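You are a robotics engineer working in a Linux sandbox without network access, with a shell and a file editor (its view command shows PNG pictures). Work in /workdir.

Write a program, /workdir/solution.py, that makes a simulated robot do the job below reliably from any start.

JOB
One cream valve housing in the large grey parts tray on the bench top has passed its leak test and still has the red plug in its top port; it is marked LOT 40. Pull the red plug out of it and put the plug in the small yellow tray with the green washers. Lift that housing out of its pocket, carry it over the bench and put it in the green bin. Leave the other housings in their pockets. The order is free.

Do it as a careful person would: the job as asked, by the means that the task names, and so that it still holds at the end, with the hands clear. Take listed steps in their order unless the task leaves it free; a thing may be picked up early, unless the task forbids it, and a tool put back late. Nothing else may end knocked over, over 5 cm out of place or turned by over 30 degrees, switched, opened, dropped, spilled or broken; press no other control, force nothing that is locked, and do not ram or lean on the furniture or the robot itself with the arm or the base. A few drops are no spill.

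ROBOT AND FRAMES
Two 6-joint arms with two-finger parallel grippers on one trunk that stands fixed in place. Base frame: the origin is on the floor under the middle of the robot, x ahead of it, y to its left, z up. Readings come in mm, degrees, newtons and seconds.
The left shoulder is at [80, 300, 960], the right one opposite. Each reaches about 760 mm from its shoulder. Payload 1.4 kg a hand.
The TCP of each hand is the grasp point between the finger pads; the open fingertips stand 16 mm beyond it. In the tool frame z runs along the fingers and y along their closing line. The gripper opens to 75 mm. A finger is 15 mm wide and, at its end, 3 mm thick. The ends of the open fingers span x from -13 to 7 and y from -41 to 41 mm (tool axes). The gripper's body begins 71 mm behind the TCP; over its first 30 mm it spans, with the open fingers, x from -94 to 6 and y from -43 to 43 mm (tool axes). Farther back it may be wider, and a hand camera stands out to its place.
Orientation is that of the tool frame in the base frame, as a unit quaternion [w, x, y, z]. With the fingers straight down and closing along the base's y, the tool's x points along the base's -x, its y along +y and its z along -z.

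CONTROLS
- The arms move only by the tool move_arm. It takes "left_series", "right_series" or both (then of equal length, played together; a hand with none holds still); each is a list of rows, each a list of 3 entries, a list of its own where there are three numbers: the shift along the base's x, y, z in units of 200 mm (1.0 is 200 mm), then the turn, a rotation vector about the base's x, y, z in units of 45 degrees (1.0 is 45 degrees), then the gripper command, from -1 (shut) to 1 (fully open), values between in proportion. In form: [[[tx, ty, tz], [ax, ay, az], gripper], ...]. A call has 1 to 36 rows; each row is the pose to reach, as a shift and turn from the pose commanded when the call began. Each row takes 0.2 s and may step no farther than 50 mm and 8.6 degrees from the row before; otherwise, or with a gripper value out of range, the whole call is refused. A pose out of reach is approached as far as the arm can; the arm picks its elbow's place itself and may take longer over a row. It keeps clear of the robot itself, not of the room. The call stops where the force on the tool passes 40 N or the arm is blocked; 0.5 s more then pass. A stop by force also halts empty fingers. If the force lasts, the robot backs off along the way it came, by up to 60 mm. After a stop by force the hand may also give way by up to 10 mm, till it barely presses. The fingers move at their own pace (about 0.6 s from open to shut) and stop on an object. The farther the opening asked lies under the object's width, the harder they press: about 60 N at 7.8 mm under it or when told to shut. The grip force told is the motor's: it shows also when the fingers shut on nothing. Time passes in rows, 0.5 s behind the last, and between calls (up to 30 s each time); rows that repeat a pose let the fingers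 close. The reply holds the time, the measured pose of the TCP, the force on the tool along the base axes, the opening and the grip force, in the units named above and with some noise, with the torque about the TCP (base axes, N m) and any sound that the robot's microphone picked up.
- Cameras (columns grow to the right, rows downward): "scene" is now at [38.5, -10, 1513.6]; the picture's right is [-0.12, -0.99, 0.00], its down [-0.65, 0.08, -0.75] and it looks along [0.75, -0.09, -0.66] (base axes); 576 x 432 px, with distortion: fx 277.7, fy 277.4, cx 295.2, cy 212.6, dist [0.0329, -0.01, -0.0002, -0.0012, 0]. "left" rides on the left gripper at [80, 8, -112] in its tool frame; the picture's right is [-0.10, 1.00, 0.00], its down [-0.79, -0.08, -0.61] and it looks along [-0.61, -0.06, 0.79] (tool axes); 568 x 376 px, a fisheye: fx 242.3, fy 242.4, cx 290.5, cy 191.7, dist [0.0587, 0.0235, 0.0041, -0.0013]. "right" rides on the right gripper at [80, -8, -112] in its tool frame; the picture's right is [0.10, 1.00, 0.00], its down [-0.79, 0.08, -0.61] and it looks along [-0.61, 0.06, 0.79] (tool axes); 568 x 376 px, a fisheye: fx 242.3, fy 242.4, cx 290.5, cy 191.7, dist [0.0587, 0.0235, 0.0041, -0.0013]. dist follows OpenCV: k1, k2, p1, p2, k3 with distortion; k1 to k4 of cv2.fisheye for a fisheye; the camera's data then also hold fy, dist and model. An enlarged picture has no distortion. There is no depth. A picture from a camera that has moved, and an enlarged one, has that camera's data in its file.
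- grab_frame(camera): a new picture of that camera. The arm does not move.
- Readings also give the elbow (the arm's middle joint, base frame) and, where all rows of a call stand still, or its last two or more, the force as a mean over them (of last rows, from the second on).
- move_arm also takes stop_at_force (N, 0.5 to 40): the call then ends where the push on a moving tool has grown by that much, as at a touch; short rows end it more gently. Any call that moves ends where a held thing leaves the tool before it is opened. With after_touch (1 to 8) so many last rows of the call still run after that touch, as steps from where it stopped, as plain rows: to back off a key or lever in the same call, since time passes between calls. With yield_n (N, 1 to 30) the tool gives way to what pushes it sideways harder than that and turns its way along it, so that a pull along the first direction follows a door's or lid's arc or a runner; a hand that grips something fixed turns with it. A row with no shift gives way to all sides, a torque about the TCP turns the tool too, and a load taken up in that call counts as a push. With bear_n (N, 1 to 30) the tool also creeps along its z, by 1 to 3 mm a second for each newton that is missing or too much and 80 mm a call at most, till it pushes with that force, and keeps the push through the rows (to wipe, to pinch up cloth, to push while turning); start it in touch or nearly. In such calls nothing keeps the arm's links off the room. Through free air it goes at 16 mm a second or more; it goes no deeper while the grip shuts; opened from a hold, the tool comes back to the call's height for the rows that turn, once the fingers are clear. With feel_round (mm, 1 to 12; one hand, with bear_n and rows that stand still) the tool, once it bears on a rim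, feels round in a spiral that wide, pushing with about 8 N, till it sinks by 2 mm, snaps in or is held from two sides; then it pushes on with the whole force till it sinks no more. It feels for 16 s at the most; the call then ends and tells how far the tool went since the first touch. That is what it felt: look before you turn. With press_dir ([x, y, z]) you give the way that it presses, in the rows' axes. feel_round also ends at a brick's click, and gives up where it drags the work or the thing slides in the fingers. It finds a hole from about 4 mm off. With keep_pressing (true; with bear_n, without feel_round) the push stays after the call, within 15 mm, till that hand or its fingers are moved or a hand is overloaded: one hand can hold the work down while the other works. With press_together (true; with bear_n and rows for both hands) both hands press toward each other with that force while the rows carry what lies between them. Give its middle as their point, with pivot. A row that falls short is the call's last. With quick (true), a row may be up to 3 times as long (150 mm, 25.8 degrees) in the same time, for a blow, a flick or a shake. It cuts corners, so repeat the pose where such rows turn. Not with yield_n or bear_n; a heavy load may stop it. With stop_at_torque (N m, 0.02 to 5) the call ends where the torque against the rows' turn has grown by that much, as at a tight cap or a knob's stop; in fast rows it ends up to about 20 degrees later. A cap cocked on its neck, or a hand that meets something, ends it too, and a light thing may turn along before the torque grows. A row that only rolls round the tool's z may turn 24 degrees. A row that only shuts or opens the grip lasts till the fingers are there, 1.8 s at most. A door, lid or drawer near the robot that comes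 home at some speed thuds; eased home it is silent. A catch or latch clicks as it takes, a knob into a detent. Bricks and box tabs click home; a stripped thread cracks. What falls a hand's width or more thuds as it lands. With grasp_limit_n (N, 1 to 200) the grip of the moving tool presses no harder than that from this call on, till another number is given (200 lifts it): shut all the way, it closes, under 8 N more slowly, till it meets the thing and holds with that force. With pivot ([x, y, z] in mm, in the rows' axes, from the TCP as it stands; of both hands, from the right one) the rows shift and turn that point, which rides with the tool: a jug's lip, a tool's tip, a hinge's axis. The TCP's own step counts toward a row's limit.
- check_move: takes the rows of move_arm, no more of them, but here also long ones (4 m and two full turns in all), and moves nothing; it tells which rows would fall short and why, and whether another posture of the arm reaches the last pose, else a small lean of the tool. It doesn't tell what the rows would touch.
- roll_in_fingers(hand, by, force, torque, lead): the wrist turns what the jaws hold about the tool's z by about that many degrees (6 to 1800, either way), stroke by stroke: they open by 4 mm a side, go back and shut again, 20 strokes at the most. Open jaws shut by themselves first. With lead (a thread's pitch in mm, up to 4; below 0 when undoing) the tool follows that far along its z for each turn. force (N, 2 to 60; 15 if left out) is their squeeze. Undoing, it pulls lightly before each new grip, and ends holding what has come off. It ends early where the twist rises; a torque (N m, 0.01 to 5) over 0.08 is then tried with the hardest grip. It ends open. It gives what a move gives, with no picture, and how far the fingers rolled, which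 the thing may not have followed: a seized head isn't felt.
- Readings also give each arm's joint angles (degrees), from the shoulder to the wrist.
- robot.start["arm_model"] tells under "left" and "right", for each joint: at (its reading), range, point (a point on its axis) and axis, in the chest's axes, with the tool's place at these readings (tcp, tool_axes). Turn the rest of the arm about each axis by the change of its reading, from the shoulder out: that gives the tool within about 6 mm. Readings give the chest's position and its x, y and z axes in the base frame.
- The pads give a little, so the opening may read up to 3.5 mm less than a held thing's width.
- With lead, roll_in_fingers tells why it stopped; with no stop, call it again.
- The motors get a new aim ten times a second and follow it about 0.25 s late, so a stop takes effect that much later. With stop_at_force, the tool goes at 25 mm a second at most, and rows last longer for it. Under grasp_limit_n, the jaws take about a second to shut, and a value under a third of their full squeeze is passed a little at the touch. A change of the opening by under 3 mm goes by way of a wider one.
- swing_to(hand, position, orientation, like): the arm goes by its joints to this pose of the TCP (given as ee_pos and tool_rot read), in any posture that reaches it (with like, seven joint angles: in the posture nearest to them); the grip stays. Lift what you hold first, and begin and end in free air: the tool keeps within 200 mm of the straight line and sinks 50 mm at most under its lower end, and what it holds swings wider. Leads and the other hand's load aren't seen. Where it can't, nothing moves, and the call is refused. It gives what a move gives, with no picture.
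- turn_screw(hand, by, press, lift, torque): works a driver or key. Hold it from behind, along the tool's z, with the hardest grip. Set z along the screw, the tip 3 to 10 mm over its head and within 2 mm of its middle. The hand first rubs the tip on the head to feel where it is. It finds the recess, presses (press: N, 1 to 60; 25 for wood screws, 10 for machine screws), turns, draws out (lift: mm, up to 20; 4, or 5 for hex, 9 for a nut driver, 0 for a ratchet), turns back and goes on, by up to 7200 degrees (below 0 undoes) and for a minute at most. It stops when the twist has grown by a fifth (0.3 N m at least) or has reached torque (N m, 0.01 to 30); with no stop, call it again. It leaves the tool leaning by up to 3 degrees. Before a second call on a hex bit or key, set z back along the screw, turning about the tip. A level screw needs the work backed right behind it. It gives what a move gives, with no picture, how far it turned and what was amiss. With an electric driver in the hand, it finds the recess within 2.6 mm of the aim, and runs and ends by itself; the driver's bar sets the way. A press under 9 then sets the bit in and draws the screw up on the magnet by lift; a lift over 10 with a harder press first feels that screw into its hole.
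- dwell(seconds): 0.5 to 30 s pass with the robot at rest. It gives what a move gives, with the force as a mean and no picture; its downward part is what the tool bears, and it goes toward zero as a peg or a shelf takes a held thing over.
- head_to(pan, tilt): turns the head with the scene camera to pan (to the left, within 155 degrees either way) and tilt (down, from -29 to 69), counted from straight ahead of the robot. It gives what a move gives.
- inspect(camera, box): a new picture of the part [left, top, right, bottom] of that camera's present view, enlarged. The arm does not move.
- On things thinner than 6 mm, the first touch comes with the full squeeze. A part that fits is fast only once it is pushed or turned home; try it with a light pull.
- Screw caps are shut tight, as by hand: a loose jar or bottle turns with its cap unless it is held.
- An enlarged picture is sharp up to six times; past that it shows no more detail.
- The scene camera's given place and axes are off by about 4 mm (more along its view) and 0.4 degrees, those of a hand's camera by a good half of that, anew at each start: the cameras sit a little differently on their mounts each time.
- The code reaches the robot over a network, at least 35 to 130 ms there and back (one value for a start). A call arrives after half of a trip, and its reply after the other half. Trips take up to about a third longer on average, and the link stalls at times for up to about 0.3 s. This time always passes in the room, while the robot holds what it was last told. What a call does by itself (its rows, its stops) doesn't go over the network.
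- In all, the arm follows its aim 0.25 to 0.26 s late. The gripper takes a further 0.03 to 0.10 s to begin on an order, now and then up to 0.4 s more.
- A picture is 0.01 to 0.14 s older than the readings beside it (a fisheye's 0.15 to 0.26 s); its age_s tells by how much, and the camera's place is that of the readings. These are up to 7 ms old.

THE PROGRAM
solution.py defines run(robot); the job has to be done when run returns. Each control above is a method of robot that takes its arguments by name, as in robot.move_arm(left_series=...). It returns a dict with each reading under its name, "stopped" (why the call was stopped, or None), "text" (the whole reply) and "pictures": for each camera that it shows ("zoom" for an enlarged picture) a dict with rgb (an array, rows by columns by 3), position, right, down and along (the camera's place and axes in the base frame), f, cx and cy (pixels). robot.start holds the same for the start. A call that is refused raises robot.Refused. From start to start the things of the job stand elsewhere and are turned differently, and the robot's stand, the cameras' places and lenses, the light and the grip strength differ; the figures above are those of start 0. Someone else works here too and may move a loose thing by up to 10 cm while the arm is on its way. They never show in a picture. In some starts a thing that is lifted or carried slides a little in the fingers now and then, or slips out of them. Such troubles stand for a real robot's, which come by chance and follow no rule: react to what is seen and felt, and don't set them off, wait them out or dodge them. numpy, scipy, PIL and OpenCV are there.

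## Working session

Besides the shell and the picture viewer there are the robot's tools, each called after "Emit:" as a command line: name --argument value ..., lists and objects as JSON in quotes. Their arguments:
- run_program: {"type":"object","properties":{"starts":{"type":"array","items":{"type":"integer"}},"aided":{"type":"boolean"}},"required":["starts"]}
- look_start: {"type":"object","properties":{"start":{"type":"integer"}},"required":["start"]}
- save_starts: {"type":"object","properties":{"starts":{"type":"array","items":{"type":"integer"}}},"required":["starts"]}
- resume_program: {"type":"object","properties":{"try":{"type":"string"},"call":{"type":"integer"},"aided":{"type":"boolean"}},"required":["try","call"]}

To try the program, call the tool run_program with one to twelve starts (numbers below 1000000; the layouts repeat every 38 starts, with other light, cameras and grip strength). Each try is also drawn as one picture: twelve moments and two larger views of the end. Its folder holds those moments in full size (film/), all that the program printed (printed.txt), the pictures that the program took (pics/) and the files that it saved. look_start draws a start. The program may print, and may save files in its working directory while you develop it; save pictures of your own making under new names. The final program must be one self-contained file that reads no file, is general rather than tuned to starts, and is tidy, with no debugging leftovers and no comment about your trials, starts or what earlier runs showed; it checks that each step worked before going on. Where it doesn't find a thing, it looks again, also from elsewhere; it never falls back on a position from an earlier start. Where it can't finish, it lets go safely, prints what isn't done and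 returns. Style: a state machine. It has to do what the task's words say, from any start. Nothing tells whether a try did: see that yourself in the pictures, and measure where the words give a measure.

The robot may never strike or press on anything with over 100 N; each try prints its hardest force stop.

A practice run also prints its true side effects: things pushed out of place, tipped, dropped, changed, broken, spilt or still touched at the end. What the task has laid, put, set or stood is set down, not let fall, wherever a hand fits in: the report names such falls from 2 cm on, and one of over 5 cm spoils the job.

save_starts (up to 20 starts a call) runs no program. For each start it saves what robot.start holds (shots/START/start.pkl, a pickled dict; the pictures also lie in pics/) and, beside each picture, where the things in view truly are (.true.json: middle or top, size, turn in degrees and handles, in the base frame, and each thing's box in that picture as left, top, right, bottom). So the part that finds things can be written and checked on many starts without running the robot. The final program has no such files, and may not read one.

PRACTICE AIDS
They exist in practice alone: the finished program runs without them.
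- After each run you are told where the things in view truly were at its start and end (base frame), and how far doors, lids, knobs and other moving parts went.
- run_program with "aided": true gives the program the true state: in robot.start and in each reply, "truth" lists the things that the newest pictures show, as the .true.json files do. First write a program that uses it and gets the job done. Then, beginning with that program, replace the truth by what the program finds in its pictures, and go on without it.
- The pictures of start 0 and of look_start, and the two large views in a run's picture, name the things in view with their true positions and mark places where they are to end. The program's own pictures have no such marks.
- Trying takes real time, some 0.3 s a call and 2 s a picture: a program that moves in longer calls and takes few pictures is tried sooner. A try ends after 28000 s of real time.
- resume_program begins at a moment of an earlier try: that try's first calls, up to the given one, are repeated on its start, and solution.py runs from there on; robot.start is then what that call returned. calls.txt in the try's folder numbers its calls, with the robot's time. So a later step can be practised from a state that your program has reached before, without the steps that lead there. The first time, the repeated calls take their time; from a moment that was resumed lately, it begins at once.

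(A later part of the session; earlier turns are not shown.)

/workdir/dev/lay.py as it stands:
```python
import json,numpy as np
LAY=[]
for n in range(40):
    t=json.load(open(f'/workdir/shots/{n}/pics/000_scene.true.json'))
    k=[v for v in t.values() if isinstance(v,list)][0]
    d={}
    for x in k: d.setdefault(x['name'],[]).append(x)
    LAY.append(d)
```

```bash
cd /workdir && cat src/60_job.py
```

```text
# ------------------------------------------------------------------ the job

# A container is seen at a height and with a least area, and what belongs in it by its colour and area.
# The load goes in from entry above the floor, within leeway of the middle, with these headings and this
# much tilt, and may feel for the floor this far below where it is expected.
Container = namedtuple('Container', 'thing block walls height area content colour content_area '
                                    'floor entry leeway headings tilt feel')
TRAY_GOAL = Container(YELLOW_TRAY, TRAY_BLOCK, TRAY, 12, 1200, 'plug', 'red', 120,
                      WASHER_TOP - 2, 80, (14, 8), [span(180)], 80, 0)
BIN_GOAL = Container(GREEN_BIN, BIN_BLOCK, BIN_WALLS, 60, 8000, 'housing', 'cream', 500,
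                     BIN_FLOOR, 175, (30, 35), [(-135, -45), (45, 135)], 30, 12)

PARKED = {'left': shift([290, 490, 1130]) @ aim(15, 50), 'right': shift([290, -490, 1130]) @ aim(-15, 50)}
LOOKOUTS = {'left': shift([370, 160, 1120]) @ aim(-15, 35), 'right': shift([370, -200, 1120]) @ aim(10, 35)}
GAZES = [(0, 48), (25, 45), (-25, 45), (0, 62), (0, 34)]
HEADINGS = turn(Z, np.arange(0, 360, 15))
LIES = np.concatenate([turn(X, np.arange(0, 360, 45)), turn(Y, np.array([45, 90, 135, -45, -90, -135]))])
LEVEL = (20, 20, 2, .4, .4, 10)
READING_ERROR = 45
TRIES_PER_STATE, TRIES_IN_ALL = 5, 14


class Bench:
    """Where things lie, and the looks that find them."""

    def __init__(self, rig):
        self.rig = rig
        self.poses, self.neighbours, self.parts_tray, self.pocket = {}, [], [], None

    @property
    def front(self):
        """A thing that is carried beyond this x is well over the bench."""
        return place(self.pocket)[0] - 80

    def obstacles(self, *without):
        solids = {'bin': BIN_BLOCK, 'tray': TRAY_BLOCK, 'housing': HOUSING, 'plug': PLUG}
        things = [(pose, solids[name]) for name, pose in self.poses.items() if name not in without]
        return [(shift(Z * BENCH_HEIGHT), BENCH), *self.parts_tray, *self.neighbours, *things]

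    def ground(self, point):
        """The height of what lies under a point."""
        point = np.r_[point[:2], BENCH_HEIGHT + PARTS_TRAY_HEIGHT / 2]
        on_tray = clearance(shift(point), np.zeros((1, 3)), self.parts_tray) < 0
        return BENCH_HEIGHT + PARTS_TRAY_HEIGHT * on_tray

    def zoom(self, view, thing, guesses):
        return self.rig.zoom(view.name, apply(guesses, thing.solid.corners).reshape(-1, 3), 10)

    def spot_container(self, view, container):
        thing = container.thing
        for blob in view.blobs(thing.parts[0].colour, BENCH_HEIGHT + container.height, container.area)[:3]:
            guesses = shift(blob.mean(0) - Z * container.height) @ HEADINGS
            pose = locate(self.zoom(view, thing, guesses), thing, guesses, 60, LEVEL, standing=True, tries=4)
            if pose is not None:
                self.poses[thing.name] = pose
                return True

    def spot_pocketed(self, view):
        height = BENCH_HEIGHT + POCKET_HEIGHT + PLUG_SEAT[2, 3]
        for blob in sorted(view.blobs('red', height, 120, 1500), key=lambda blob: norm(blob.mean(0)))[:4]:
            guesses = shift(blob.mean(0)) @ HEADINGS @ inverse(PLUG_SEAT)
            close = self.zoom(view, POCKETED_HOUSING, guesses)
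            pose = locate(close, POCKETED_HOUSING, guesses, 20, LEVEL, standing=True)
            if pose is not None:
                self.poses['housing'] = self.pocket = pose
                self.map_neighbours(view)
                return True

    def map_neighbours(self, view):
        """Take the other cream things in line with the pocket, and the tray under them all, as obstacles."""
        self.neighbours, row = [], [0]
        for blob in view.blobs('cream', place(self.pocket)[2], 1500):
            blob = apply(inverse(self.pocket), blob)
            if abs(blob[:, 0].mean()) < 80 and abs(blob[:, 1].mean()) > 60 and blob[:, 1].mean() > -100:
                sides = np.percentile(blob[:, 1], [3, 97])
                self.neighbours.append((self.pocket, Solid([box(span(76), sides, span(POCKET_HEIGHT - 8))])))
                row += list(sides)
        heights = np.array([0, PARTS_TRAY_HEIGHT]) - POCKET_HEIGHT
        self.parts_tray = [(self.pocket, Solid([box((-116, 214), (min(row) - 78, max(row) + 78), heights)]))]

    def spot_stowed(self, view, container):
        pose = self.poses[container.thing.name]
        close = self.zoom(view, container.thing, pose)
        return close.shows_inside(pose, container.block, container.colour, container.content_area)

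    def spot_loose(self, view, thing):
        """Find a thing that has fallen, however it lies."""
        size = norm(np.ptp(thing.solid.corners, axis=0))
        for neighbour in self.neighbours:
            view.hide(*neighbour)
        for blob in view.blobs(thing.parts[0].colour, BENCH_HEIGHT + size / 4, size ** 2 / 25, size ** 2, 690)[:3]:
            rests = shift(np.outer(-thing.solid.bottom(LIES), Z)) @ LIES
            below = shift(np.r_[blob.mean(0)[:2], self.ground(blob.mean(0))])
            guesses = (below @ HEADINGS[:, None] @ rests).reshape(-1, 4, 4)
            close = self.zoom(view, thing, guesses)
            for neighbour in self.neighbours:
                close.hide(*neighbour)
            pose = locate(close, thing, guesses, size / 4, (10, 10, 10, 10, 10, 10), tries=12)
            if pose is not None:
                ray = place(pose) - place(close.pose)
                self.poses[thing.name] = shift(ray / ray[2] * (self.ground(place(pose)) - thing.solid.bottom(pose))) @ pose
                return True


class Job:
    """The state machine: each state does one step, checks it and names the next."""

    def __init__(self, robot):
        self.rig = Rig(robot)
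        self.bench = Bench(self.rig)
        self.left, self.right = self.rig.hands
        self.plugged, self.lifted, self.awkward, self.stowed = True, False, False, set()
        self.setbacks = Counter()

    @property
    def housing(self):
        return PLUGGED_HOUSING if self.plugged else OPEN_HOUSING

    def holder(self, name):
        return next((hand for hand in self.rig.hands if hand.load and hand.load.name == name), None)

    # ---- looking

    def scan(self, spot):
        """Look over the bench, from one angle after another and then by the free hands, till spot succeeds."""
        for hand in self.rig.hands:
            self.stand_by(hand)
        for gaze in GAZES:
            self.rig.turn_head(gaze)
            if spot(self.rig.look('scene')):
                return True
        for hand in self.rig.hands:
            if not hand.load:
                self.travel(hand, LOOKOUTS[hand.side])
                self.rig.call('dwell', seconds=.5)
                if spot(self.rig.look(hand.side)):
                    return True
                self.stand_by(hand)
        return False

    def track_down(self, thing, container):
        """Find out whether a thing that no hand holds is in its container, or else where it lies."""
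        def spot(view):
            if self.bench.spot_stowed(view, container):
                self.stowed.add(thing.name)
            elif self.bench.spot_loose(view, thing):
                self.stowed.discard(thing.name)
            else:
                return False
            return True

        self.bench.poses.pop(thing.name, None)
        self.scan(spot)

    def sight(self, hand, thing, guesses, slack, spread, loyalty=0):
        """Where a hand's camera sees a thing, in the frame of that arm's readings."""
        guesses = np.reshape(guesses, (-1, 4, 4))
        for more in (1, 2.2):
            view = self.rig.zoom(hand.side, apply(guesses, thing.solid.corners).reshape(-1, 3), more * slack * .7)
            pose = locate(view, thing, guesses, more * slack, spread, tries=len(guesses), loyalty=loyalty)
            if pose is not None:
                return pose
        raise Setback(f'the {hand.side} camera does not find the {thing.name}')

    def check_place(self, thing, seen):
        """A thing that is farther off than the readings can explain has been moved."""
        moved = norm(place(seen) - place(self.bench.poses[thing.name]))
        if moved > READING_ERROR + 6 * sum(self.setbacks.values()):
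            self.bench.poses[thing.name] = seen
            raise Setback(f'the {thing.name} is no longer where it was')

    def check_hold(self, hand):
        """Measure how the load sits in the fingers, in case it has slid."""
        swings = turn(Y, np.array([0, -10, 10, -20, 20, -32, 32]))
        try:
            pose = self.sight(hand, hand.load, hand.pose @ swings @ hand.held, 12, (4, 4, 4, 1, 1, 1), .006)
        except Setback:
            if not hand.load:
                raise
            twists = spin(25 * np.array(list(itertools.product((0, -1, 1), repeat=3))))
            pose = self.sight(hand, hand.load, hand.pose @ twists @ hand.held, 20, (6, 6, 6, 8, 8, 8), .003)
        hand.held = inverse(hand.pose) @ pose

    # ---- moving

    def travel(self, hand, goal):
        self.rig.travel(hand, goal, self.bench.obstacles(), hand.load and self.bench.front)

    def stand_by(self, hand):
        """Take a hand out of the way and out of the view; a load stays low over the bench."""
        if not hand.load:
            if norm(place(hand.pose) - place(PARKED[hand.side])) > 40:
                self.travel(hand, PARKED[hand.side])
            return
        if hand is self.left:
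            y, low = place(self.bench.pocket)[1] + 65, BENCH_HEIGHT
        else:
            y, low = place(self.bench.poses['bin'])[1] - 220, BENCH_HEIGHT + BIN_HEIGHT
        if norm(apply(hand.pose, place(hand.held))[:2] - (self.bench.front + 55, y)) > 55:
            region = [self.bench.front + np.array([35, 75]), (y - 15, y + 15), (low + 50, low + 250)]
            pose, _ = plan_holding(hand, region, [*self.bench.obstacles(), (shift(Z * low), BENCH)],
                                   lambda pose: place(pose)[:, 2] / 40 + tilt_of(pose) / 15)
            self.travel(hand, pose @ inverse(hand.held))

    def steer(self, hand, thing, pose, station, first):
        """Bring a hand to a station near a thing, by its camera. Returns the thing's pose."""
        for _ in range(3):
            self.rig.settle(hand, pose @ station, 8 if first else 3)
            seen = self.sight(hand, thing, pose, 45 if first else 15, (15, 15, 15, 6, 4, 6))
            error, pose = norm(place(seen @ station) - place(pose @ station)), seen
            if error < (18 if first else 7):
                break
        return pose

    def approach(self, plan, thing, pose):
        plan.hand.opening = plan.grasp.opening
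        self.travel(plan.hand, pose @ plan.stations[0])
        return self.steer(plan.hand, thing, pose, plan.stations[0], True)

    def seize(self, plan, thing, pose):
        """Go on from the first station to the last, and shut the fingers there. Returns the thing's pose."""
        _, hand, grasp, stations = plan
        for behind, station in zip(stations, stations[1:-1]):
            hand.trail.append(pose @ behind)
            pose = self.steer(hand, thing, pose, station, False)
        hand.trail.append(pose @ stations[-2])
        self.rig.settle(hand, pose @ stations[-1], 1.2, pace=10)
        self.rig.grip(hand, 0)
        if not grasp.widths[0] < hand.width < grasp.widths[1]:
            self.rig.grip(hand, grasp.opening)
            raise Setback(f'the {hand.side} hand missed its hold on the {thing.name}')
        hand.held, hand.ajar, hand.trail = inverse(grasp.pose), grasp.opening, []
        return pose

    def plan_pick(self, thing, favourite):
        pose = self.bench.poses[thing.name]
        obstacles = self.bench.obstacles()
        if thing.name == 'housing' and not self.setbacks['pick_housing'] > 1:
            stations = TUBE.pose @ back([110, 45, 0])
            path = np.concatenate([pose @ stations, [shift(Z * 45) @ pose @ TUBE.pose]])
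            quality = rate_approach(self.left, TUBE.opening, path, obstacles)
            if quality > 3 or not self.lifted:
                return Plan(quality, self.left, TUBE, stations)
        plans = [plan_site(hand, site, pose, obstacles) for hand in self.rig.hands for site in SITES[thing.name]]
        best = max(plans, key=lambda plan: plan.quality + 2 * (plan.hand is favourite and plan.quality > 2))
        if best.quality < -3:
            raise Setback(f'no hand can get at the {thing.name}')
        return best

    def pick(self, thing, look, favourite):
        """Take up a thing that looks like this where it lies."""
        if thing.name not in self.bench.poses:
            raise Setback(f'the {thing.name} is nowhere to be seen')
        plan = self.plan_pick(thing, favourite)
        hand = plan.hand
        pose = self.approach(plan, look, self.bench.poses[thing.name])
        self.check_place(thing, pose)
        self.seize(plan, look, pose)
        hand.load, self.lifted = thing, True
        del self.bench.poses[thing.name]
        lifts = shift(np.outer(np.arange(80, 30, -5), Z)) @ hand.pose
        self.rig.move(hand, lifts[np.argmax(np.minimum(hand.room(lifts), 5))], pace=12)
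        self.check_hold(hand)

    def meet(self, holder, options, strain, after):
        """Bring the held housing to where the other hand can take one of the (grasp, stations) options.
        The holder must also reach the strained pose, and the helper the pose after the grasp."""
        helper, front = self.rig.other(holder), self.bench.front
        region = [(front + 30, front + 130), (-60, 220), BENCH_HEIGHT + np.array([90, 280])]

        def cost(pose):
            over_tray = ramp(norm(place(pose)[:, :2] - place(self.bench.poses['tray'])[:2]), 160, 80)
            return (place(pose)[:, 2] - BENCH_HEIGHT) / 40 + tilt_of(pose) / 40 + 6 * over_tray

        self.stand_by(helper)
        self.check_hold(holder)
        best, meeting = Plan(0, None, None, None), None
        for grasp, stations in options:
            gap = clearance(stations, helper.solid(grasp.opening).skin(16), [(inverse(holder.held), holder.solid())])
            if gap.min() > 2 and best.quality < 20:
                pose, quality = plan_holding(holder, region, self.bench.obstacles(), cost, [np.eye(4), strain],
                                             helper, [stations[0], stations[-1], after @ stations[-1]])
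                if min(quality, 4 * gap.min()) > best.quality:
                    best, meeting = Plan(min(quality, 4 * gap.min()), helper, grasp, stations), pose
        if meeting is None:
            raise Setback('there is no place where the hands can meet')
        self.travel(holder, meeting @ inverse(holder.held))
        self.rig.settle(holder, meeting @ inverse(holder.held), 8)
        return best

    def way_in(self, hand, container, target):
        """The way down into a container; what stands round it is as far off the readings as it is."""
        name = container.thing.name
        offset = shift(place(target) - place(self.bench.poses[name]))
        others = [(offset @ pose, solid) for pose, solid in self.bench.obstacles(name) if solid is not BENCH]
        path, quality = plan_descent(hand, container, target, others)
        if quality < -8:
            self.awkward = hand.load.name == 'housing'
            raise Setback(f'the {hand.side} hand cannot get into the {name}')
        return path

    def set_down(self, hand, container):
        """Carry the load to a container, lower it by the hand's camera, let go and come back out."""
        thing = container.thing
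        target = self.bench.poses[thing.name]
        self.travel(hand, target @ self.way_in(hand, container, target)[0])
        self.check_hold(hand)
        target = self.sight(hand, thing, [target, target @ turn(Z, 180)], 60, (25, 25, 25, 5, 5, 10))
        self.check_place(thing, target)
        path = self.way_in(hand, container, target)
        if norm(step_between(hand.pose, target @ path[0])[3:]) > 30:
            self.travel(hand, target @ path[0])
        for station in path[:-1]:
            self.rig.settle(hand, target @ station, 3)
            hand.trail.append(hand.pose)
            target = self.sight(hand, thing, target, 15, (8, 8, 8, 2, 2, 3))
        self.rig.settle(hand, target @ shift(Z * 8) @ path[-1], 2.5, pace=10)
        self.rig.lower(hand, 8 + container.feel)
        self.rig.release(hand, min(hand.width + 14, OPEN))
        self.rig.withdraw(hand)

    # ---- the states

    def begin(self):
        for hand in self.rig.hands:
            _, y, z = place(hand.pose)
            self.rig.move(hand, shift([260, y, max(z, BENCH_HEIGHT + 130)]) @ attitude(hand.pose), pace=40)
        return 'survey'

    def survey(self):
        """Find the containers, and whatever no hand holds."""
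        for container in (TRAY_GOAL, BIN_GOAL):
            name = container.thing.name
            if not self.scan(lambda view: self.bench.spot_container(view, container)) and name not in self.bench.poses:
                raise Setback(f'the {name} is nowhere to be seen')
        if not self.lifted:
            if not self.scan(self.bench.spot_pocketed):
                raise Setback('no housing with a red plug is to be seen')
        elif not self.holder('housing'):
            self.track_down(self.housing, BIN_GOAL)
        if not self.plugged and not self.holder('plug'):
            self.track_down(RED_PLUG, TRAY_GOAL)
        return 'decide'

    def decide(self):
        if self.holder('plug'):
            return 'stow_plug'
        if self.holder('housing') and self.plugged:
            return 'pull_plug'
        if self.holder('housing'):
            return 'stow_housing' if self.right.load and not self.awkward else 'hand_over'
        if 'housing' not in self.stowed:
            return 'pick_housing'
        return 'report' if 'plug' in self.stowed else 'pick_plug'

    def pick_housing(self):
        look = self.housing if self.lifted else POCKETED_HOUSING
        self.pick(self.housing, look, self.left if self.plugged else self.right)
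        self.awkward = False
        return 'decide'

    def pick_plug(self):
        self.pick(RED_PLUG, RED_PLUG, self.right)
        return 'decide'

    def pull_plug(self):
        holder = self.holder('housing')
        options = [(tab, shift(np.outer([20, 10, 6, 0], Z)) @ tab.pose @ back([75, 30, 12, 0])) for tab in TABS]
        plan = self.meet(holder, options, shift(-Z * 80), shift(Z * 80))
        puller = plan.hand
        pose = self.approach(plan, PLUGGED_HOUSING, holder.pose @ holder.held)
        port = self.rig.zoom(puller.side, apply(pose, SEATED_PLUG.corners), 20)
        if port.area(port.mask('red').sum(), place(pose)) < 40:
            self.plugged, holder.load = False, OPEN_HOUSING
            raise Setback('the plug has already left its port')
        pose = self.seize(plan, PLUGGED_HOUSING, pose)
        puller.trail = [pose @ plan.stations[0]]
        try:
            self.tug(holder, puller, pose[:3, 2])
        except Setback:
            with suppress(Setback):
                self.rig.grip(puller, plan.grasp.opening)
            raise
        self.plugged, holder.load = False, OPEN_HOUSING
        puller.load, puller.held, puller.trail = RED_PLUG, puller.held @ PLUG_SEAT, []
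        self.rig.move(puller, shift(25 * pose[:3, 2]) @ puller.pose @ back(50))
        self.check_hold(puller)
        return 'decide'

    def tug(self, holder, puller, axis):
        """Draw the hands apart along the port's axis till the plug is out."""
        goals = {holder: shift(-9 * axis) @ holder.pose, puller: shift(11 * axis) @ puller.pose}
        apart = (place(puller.pose) - place(holder.pose)) @ axis
        strains = {hand: np.zeros(6) for hand in goals}
        for _ in range(13):
            steps = {hand: step_between(hand.pose, goal) for hand, goal in goals.items()}
            strains = {hand: strains[hand] + step for hand, step in steps.items()}
            self.rig.drive({hand: np.outer([.5, 1], step) for hand, step in steps.items()})
            if puller.width < LEAST_WIDTH['plug']:
                raise Setback('the fingers slid off the plug')
            if (place(puller.pose) - place(holder.pose)) @ axis > apart + 18:
                return
        self.rig.drive({hand: np.outer(np.linspace(0, -1, 16), strain) for hand, strain in strains.items()})
        raise Setback('the plug does not come out')

    def stow_plug(self):
        hand = self.holder('plug')
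        self.stand_by(self.rig.other(hand))
        self.set_down(hand, TRAY_GOAL)
        return 'survey'

    def hand_over(self):
        giver = self.holder('housing')
        grasps = [TOWER, STEEP_TUBE] if giver is self.left else [TUBE, TOWER]
        options = [(grasp, grasp.pose @ back([95, 45, 0])) for grasp in grasps]
        plan = self.meet(giver, options, inverse(giver.held) @ back(70) @ giver.held, np.eye(4))
        self.seize(plan, OPEN_HOUSING, self.approach(plan, OPEN_HOUSING, giver.pose @ giver.held))
        plan.hand.load, giver.trail, self.awkward = OPEN_HOUSING, [giver.pose @ back(75)], False
        self.rig.release(giver, giver.ajar)
        self.rig.withdraw(giver)
        self.stand_by(giver)
        self.check_hold(plan.hand)
        return 'decide'

    def stow_housing(self):
        self.set_down(self.right, BIN_GOAL)
        return 'survey'

    def recover(self):
        for hand in self.rig.hands:
            self.rig.withdraw(hand)
        return 'survey'

    def give_up(self):
        """Put down whatever is held, and clear the hands."""
        for hand in self.rig.hands:
            with suppress(Setback):
                self.rig.withdraw(hand)
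                self.stand_by(hand)
            with suppress(Setback):
                if hand.load:
                    hand.trail = [hand.pose]
                    self.rig.lower(hand, hand.load.solid.bottom(hand.pose @ hand.held) - BENCH_HEIGHT + 25)
                    self.rig.release(hand, hand.ajar)
                self.rig.withdraw(hand)
                self.stand_by(hand)
        return 'report'

    def report(self):
        left_over = [text for text, pending in (
            ('the plug is still in the housing', self.plugged),
            ('the plug was not seen in the yellow tray', 'plug' not in self.stowed),
            ('the housing was not seen in the green bin', 'housing' not in self.stowed)) if pending]
        print('Not done: ' + '; '.join(left_over) if left_over else 'Done: plug in the tray, housing in the bin')

    def run(self):
        state = 'begin'
        while state:
            try:
                state = getattr(self, state)()
            except Setback as setback:
                print(f'{state}: {setback}')
                self.setbacks[state] += 1
                spent = self.setbacks[state] >= TRIES_PER_STATE or sum(self.setbacks.values()) >= TRIES_IN_ALL
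                state = 'give_up' if spent else 'recover'


def run(robot):
    Job(robot).run()
```

```bash
cd /workdir && cat dev/trace.py mk.sh dev/p0.py dev/q2.py; cat runs/019_start3/trace.txt | cut -c1-220 | head -150
```

```text
# ---- DEV TRACE (not part of the final program)
import pickle as _pk, time as _tm
np.set_printoptions(precision=1, suppress=True, linewidth=200)
_LOG = open('trace.txt', 'w')
_S = {'t': 0, 'n': 0, 'job': None, 'looks': []}
def _say(*a):
    print(f"{_S['n']:3d} {_S['t']:6.1f}", *a, file=_LOG, flush=True)
def _p(T):
    R = Rotation.from_matrix(T[:3, :3]).as_euler('ZYX', degrees=True)
    return f'{place(T).round().astype(int).tolist()}{R.round().astype(int).tolist()}'.replace(' ', '')
def _wrap(cls, name, after=None, before=None):
    f = getattr(cls, name) if isinstance(cls, type) else cls[name]
    def g(*a, **k):
        if before: before(*a, **k)
        t = _tm.process_time()
        try: r = f(*a, **k)
        except Setback as e:
            if not hasattr(e, 'said'): e.said = 1; _say('SETBACK in', name, e)
            raise
        _S['dt'] = _tm.process_time() - t
        if after: after(r, *a, **k)
        return r
    if isinstance(cls, type): setattr(cls, name, g)
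    else: cls[name] = g
def _pre(self, control, **k): _S['n'] += 1
def _call(r, self, control, **k):
    _S['t'] = self.readings['time']
    ex = [l for l in r.get('text', '').split('\n') if l and not l.startswith(('time', 'left_', 'right_', 'chest', 'head', 'left joints', 'right joints'))]
    if ex and control not in ('grab_frame', 'inspect'): _say('   TEXT', ex)
    if 'truth' in r and control in ('grab_frame', 'inspect'): _S['truth'] = r['truth']
    for x in r.get('truth', []):
        if x['name'] in ('yellow small parts tray', 'green parts bin', 'parts tray'):
            old = _S.setdefault(x['name'], x)
            if norm(np.subtract(old['centre'], x['centre'])) > 2 or abs(old['yaw'] - x['yaw']) > 2:
                _say('   MOVED', x['name'], old['centre'], old['yaw'], '->', x['centre'], x['yaw']); _S[x['name']] = x
_wrap(Rig, 'call', _call, _pre)
def _view(v, self, name, picture): v.rgb, v.picture, v.n, v.name, v.white = picture['rgb'], picture, _S['n'], name, self.whites[name]
_wrap(Rig, 'view', _view)
_fit = fit
def fit(*a):
    s = _fit(*a); _S.setdefault('fits', []).append(s); return s
def _locate(r, view, thing, guesses, *a, **k):
    fits = _S.pop('fits', []); b = max(fits, key=lambda s: s.quality) if fits else None
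    if r is not None: b = [s for s in fits if s.pose is r][0]
    g = np.reshape(guesses, (-1, 4, 4))[0]
    names = {'housing': 'valve housing', 'plug': 'red port plug', 'tray': 'yellow small parts tray', 'bin': 'green parts bin'}
    tr = [x for x in _S.get('truth', []) if x['name'] == names[thing.name] and b and norm(np.array(x['centre']) - place(b.pose)) < 110]
    _say('  see', view.name, thing.name, 'OK' if r is not None else 'FAIL', b and _p(b.pose), [float(round(s.quality, 2)) for s in fits[:4]], b and float(round(b.quality, 2)), 'd', b and step_between(g, b.pose).round().astype(int).tolist(), *[(x['centre'], x['yaw'], x['tilt']) for x in tr[:1]])
    if b:
        im = view.rgb.copy()
        for part in thing.parts:
            P, N, d, w, vis = measure(view, thing, part, b.pose, 2)
            for u, ww, vv in zip(view.project(apply(b.pose, P)), w, vis):
                cv2.circle(im, tuple(int(q) for q in np.clip(np.round(u), -999, 9999)), 1, (255, 0, 255) if ww > .3 else (0, 255, 255) if not vv else (0, 0, 255), -1)
        cv2.putText(im, f'{view.n} {thing.name} {b.quality:.2f}', (5, 20), 0, .7, (255, 255, 0), 2)
        _pk.dump(dict(picture=view.picture, white=view.white, hidden=view.maps['hidden'] > .5, name=thing.name, parts=len(thing.parts), pocket=thing is POCKETED_HOUSING, pose=b.pose, q=b.quality, guesses=guesses, args=(a, k), cam=view.name, truth=tr[:1]), open(f'fit_{view.n:03d}.pkl', 'wb'))
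        cv2.imwrite(f'fit_{view.n:03d}.jpg', im[:, :, ::-1])
_wrap(globals(), 'locate', _locate)
_wrap(globals(), 'plan_descent', lambda r, h, c, t, o: _say('  descent', round(float(r[1]), 1), r[0] is not None and _p(r[0][-1] @ h.held)))
_wrap(Rig, 'grip', lambda r, self, hand, o: _say('  grip', hand.side, round(o), hand.width, _p(hand.pose)))
_wrap(Rig, 'travel', lambda r, self, hand, goal, *a: _say('  travel', hand.side, _p(goal), step_between(goal, hand.pose).round().astype(int).tolist()))
def _settle(r, self, hand, goal, tol, **k):
    if tol < 3: _say('  settle', hand.side, step_between(goal, hand.pose), 'room', round(float(hand.room(goal))))
_wrap(Rig, 'settle', _settle)
_wrap(Job, 'check_hold', lambda r, self, hand: _say('  held', hand.side, _p(inverse(hand.held)), hand.width))
for _n in 'begin survey pick_housing pick_plug pull_plug stow_plug hand_over stow_housing recover give_up report'.split():
    _wrap(Job, _n, before=lambda self, *a, _n=_n: _say('STATE', _n))
_wrap(Rig, 'lower', lambda r, self, hand, d: _say('  lowered', round(_S['z'] - place(hand.pose)[2], 1), 'of', d), lambda self, hand, d: _S.update(z=place(hand.pose)[2]))
_wrap(Job, 'plan_pick', lambda r, *a: _say('  pick', r.hand.side, round(float(r.quality), 1), _p(r.stations[-1]), r.grasp.opening))
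_wrap(Job, 'meet', lambda r, *a: _say('  meet', r.hand.side, round(float(r.quality), 1), _p(r.grasp.pose)))
_wrap(Bench, 'spot_stowed', lambda r, self, v, c: _say('  stowed?', c.content, r))
_wrap(Bench, 'spot_loose', lambda r, self, v, t: _say('  loose?', t.name, r and _p(self.poses[t.name])))
#!/bin/bash
cd /workdir; cat src/*.py > solution.py; [ "$1" = final ] || cat dev/trace.py $1 >> solution.py; python3 -m py_compile solution.py; rm -rf __pycache__
import pickle,time,glob
for f in ('10_geometry','20_shapes','30_vision','40_planning'): exec(open(f'/workdir/src/{f}.py').read())
exec(open('/workdir/dev/lay.py').read())
np.set_printoptions(precision=1,suppress=True,linewidth=160)
def start(n): return pickle.load(open(f'/workdir/shots/{n}/start.pkl','rb'))
def arms(s): return {h:Linkage(s['arm_model'][h],s['chest position']) for h in ('left','right')}
def truth(n,name,z=None):
    t=LAY[n][name][0]; return shift(t['centre'][:2]+[z if z is not None else t['centre'][2]])@turn(Z,t['yaw'])
def picture(n):
    d=json.load(open(n+'.json')); d['rgb']=cv2.imread(n+'.png')[:,:,::-1].copy(); return d
def grid(ims,n,path):
    h=max(i.shape[0] for i in ims);w=max(i.shape[1] for i in ims)
    o=np.zeros((h*((len(ims)+n-1)//n),w*n,3),np.uint8)
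    for k,i in enumerate(ims): o[k//n*h:k//n*h+i.shape[0],k%n*w:k%n*w+i.shape[1]]=i if i.ndim==3 else i[...,None]
    cv2.imwrite(path,o[:,:,::-1])
def overlay(rgb,view,thing,pose):
    im=rgb.copy()
    for part in thing.parts:
        P,N,d,w,vis=measure(view,thing,part,pose,2)
        for a,ww,v in zip(view.project(apply(pose,P)),w,vis):
            cv2.circle(im,tuple(int(k) for k in np.clip(np.round(a),-999,9999)),1,(255,0,255) if ww>.3 else (0,255,255) if not v else (0,0,255),-1)
    return im
def paint(v):
    cols=dict(red=(255,0,0),green=(0,255,0),yellow=(255,200,0),cream=(255,255,255),dark=(0,0,120),hidden=(0,80,80))
    return np.clip(sum(v.maps[k][...,None]*np.array(c) for k,c in cols.items()),0,255).astype(np.uint8)
exec(open('/workdir/dev/p0.py').read())
for f in ('50_rig','60_job'): exec(open(f'/workdir/src/{f}.py').read())
class Fake:
    class Refused(Exception): pass
    def __init__(s,n): s.start=start(n)
for n in range(38):
    job=Job(Fake(n)); L=LAY[n]; hx=L['red port plug'][0]['centre'][0]+5
    obs=[(truth(n,'green parts bin',900),BIN_BLOCK),(np.eye(4),Solid([box((hx-146,1500),span(1500),(0,900))]))]+[(shift(h['centre']),HOUSING) for h in L['valve housing']]
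    out=[]
    def follow(hand,path,pace):
        if len(path)==2: path=blend(path[0],path[1],np.linspace(0,1,20))
        g=clearance(path,hand.skin(16),obs,100); out.append((hand.side[0],int(g[0]),int(g.min()),int(hand.room(path).min())))
        hand.readings[hand.side+'_ee_pos']=place(path[-1]); hand.readings[hand.side+'_tool_rot']=np.roll(Rotation.from_matrix(path[-1][:3,:3]).as_quat(),1)
    job.rig.follow=follow; job.rig.call=lambda *a,**k:None
    job.begin(); print(n,out)
  0    0.0 STATE begin
  2    2.8 STATE survey
  3    5.1   travel left [290,490,1130][-165,50,-180] [2, 1, -1, 0, 0, 0]
  4    7.3   travel right [290,-490,1130][165,50,180] [0, 0, -2, 0, 1, 0]
  7    8.4   see scene tray OK [474,1,900][169,0,0] [0.99, 0.99, 0.99, 0.99] 0.99 d [-6, -13, 0, 0, 0, 169] ([479.0, 5.0, 912.0], -11.0, 0)
  9    8.4   see scene bin OK [479,-194,899][-92,0,0] [0.97, 0.74, 0.97, 0.97] 0.97 d [-6, 11, -1, 0, 0, -92] ([482.0, -191.0, 962.0], -92.0, 0)
 11    8.4   see scene housing OK [470,159,962][0,0,0] [0.97, 0.71, 0.97] 0.97 d [-1, 0, 2, 0, 0, 0] ([476.0, 163.0, 960.0], 0.0, 0)
 11    8.4 STATE pick_housing
 11    8.4   pick left 9.0 [-51,0,17][180,65,180] 75
 12   12.1   travel left [320,160,1026][180,65,-180] [0, 0, 7, 0, -1, 0]
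 15   13.1   see left housing OK [475,165,943][0,-2,-1] [0.53] 0.53 d [5, 6, -19, -1, -3, 0] ([476.0, 163.0, 960.0], 0.0, 0)
 18   15.6   see left housing OK [472,165,948][-1,-1,0] [0.54] 0.54 d [-3, 0, 5, 1, 1, 0] ([476.0, 163.0, 960.0], 0.0, 0)
 23   19.9   see left housing OK [475,163,951][-2,-1,0] [0.62] 0.62 d [3, -2, 2, 0, 0, -1] ([476.0, 163.0, 960.0], 0.0, 0)
 27   24.0   settle left [ 0.5 -0.2 -0.3  0.  -0.  -0.2] room 87
 28   25.4   grip left 0 37.4 [424,164,967][177,66,180]
 31   28.4   see left housing OK [472,164,1024][-3,-8,1] [0.8, 0.49, 0.74, 0.27] 0.8 d [2, 1, 12, -1, -10, 0] ([471.0, 163.0, 1020.0], -1.0, 4)
 31   28.4   held left [-51,-1,14][180,55,179] 37.4
 31   28.4 STATE pull_plug
 33   29.8   see left housing OK [472,164,1024][-3,-8,1] [0.81, 0.44, 0.77, 0.38] 0.81 d [0, 0, 0, 0, 0, 0] ([471.0, 163.0, 1020.0], -1.0, 4)
 33   29.8   held left [-51,-1,14][179,55,179] 37.4
 33   29.8 SETBACK in meet there is no place where the hands can meet
 33   29.8 STATE recover
 33   29.8 STATE survey
 34   32.5   travel left [397,206,1040][-172,55,179] [3, 1, 8, 0, -1, 0]
 36   32.5   see scene tray OK [474,1,900][169,0,0] [0.99, 0.99, 0.99, 0.99] 0.99 d [-6, -13, 0, 0, 0, 169] ([479.0, 5.0, 912.0], -11.0, 0)
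 38   32.5   see scene bin OK [479,-194,899][-92,0,0] [0.97, 0.74, 0.97, 0.97] 0.97 d [-6, 11, -1, 0, 0, -92] ([482.0, -191.0, 962.0], -92.0, 0)
 38   32.5 STATE pull_plug
 40   34.1   see left housing OK [451,216,1035][10,-1,0] [0.7, 0.38, 0.74, 0.27] 0.7 d [1, 0, 0, 0, 0, 0] ([449.0, 214.0, 1031.0], 11.0, 10)
 40   34.1   held left [-52,-1,14][179,55,179] 37.4
 40   34.1 SETBACK in meet there is no place where the hands can meet
 40   34.1 STATE recover
 40   34.1 STATE survey
 42   34.1   see scene tray OK [474,1,900][169,0,0] [0.99, 0.99, 0.99, 0.99] 0.99 d [-6, -13, 0, 0, 0, 169] ([479.0, 5.0, 912.0], -11.0, 0)
 44   34.1   see scene bin OK [479,-194,899][-92,0,0] [0.97, 0.74, 0.97, 0.97] 0.97 d [-6, 11, -1, 0, 0, -92] ([482.0, -191.0, 962.0], -92.0, 0)
 44   34.1 STATE pull_plug
 46   36.1   see left housing OK [451,216,1035][10,-1,-1] [0.72, 0.71, 0.36, 0.26] 0.71 d [0, 0, 0, 0, 0, 0] ([449.0, 214.0, 1031.0], 11.0, 10)
 46   36.1   held left [-52,-1,14][179,55,179] 37.4
 46   36.1 SETBACK in meet there is no place where the hands can meet
 46   36.1 STATE recover
 46   36.1 STATE survey
 48   36.1   see scene tray OK [474,1,900][169,0,0] [0.99, 0.99, 0.99, 0.99] 0.99 d [-6, -13, 0, 0, 0, 169] ([479.0, 5.0, 912.0], -11.0, 0)
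 50   36.1   see scene bin OK [479,-194,899][-92,0,0] [0.97, 0.74, 0.97, 0.97] 0.97 d [-6, 11, -1, 0, 0, -92] ([482.0, -191.0, 962.0], -92.0, 0)
 50   36.1 STATE pull_plug
 52   38.1   see left housing OK [451,216,1035][10,-1,-1] [0.73, 0.72, 0.38, 0.26] 0.72 d [0, 0, 0, 0, 0, 0] ([449.0, 214.0, 1030.0], 11.0, 10)
 52   38.1   held left [-52,-1,14][179,55,178] 37.4
 52   38.1 SETBACK in meet there is no place where the hands can meet
 52   38.1 STATE recover
 52   38.1 STATE survey
 54   38.1   see scene tray OK [474,1,900][169,0,0] [0.99, 0.99, 0.99, 0.99] 0.99 d [-7, -13, 0, 0, 0, 169] ([479.0, 5.0, 912.0], -11.0, 0)
 56   38.1   see scene bin OK [479,-194,899][-92,0,0] [0.97, 0.74, 0.97, 0.97] 0.97 d [-6, 11, -1, 0, 0, -92] ([482.0, -191.0, 962.0], -92.0, 0)
 56   38.1 STATE pull_plug
 58   40.1   see left housing OK [451,216,1035][10,-1,-1] [0.73, 0.74, 0.38, 0.36] 0.74 d [0, 0, 0, 0, 0, 0] ([449.0, 214.0, 1030.0], 11.0, 10)
 58   40.1   held left [-51,-1,14][178,55,178] 37.4
 58   40.1 SETBACK in meet there is no place where the hands can meet
 58   40.1 STATE give_up
 82   59.1   lowered 69.4 of 107.92665690023432
 83   60.2   grip left 75 74.8 [406,204,964][-168,59,-178]
 85   64.6   travel left [290,490,1130][-165,50,-180] [1, 1, 3, 0, 0, 1]
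 85   64.6 STATE report
```

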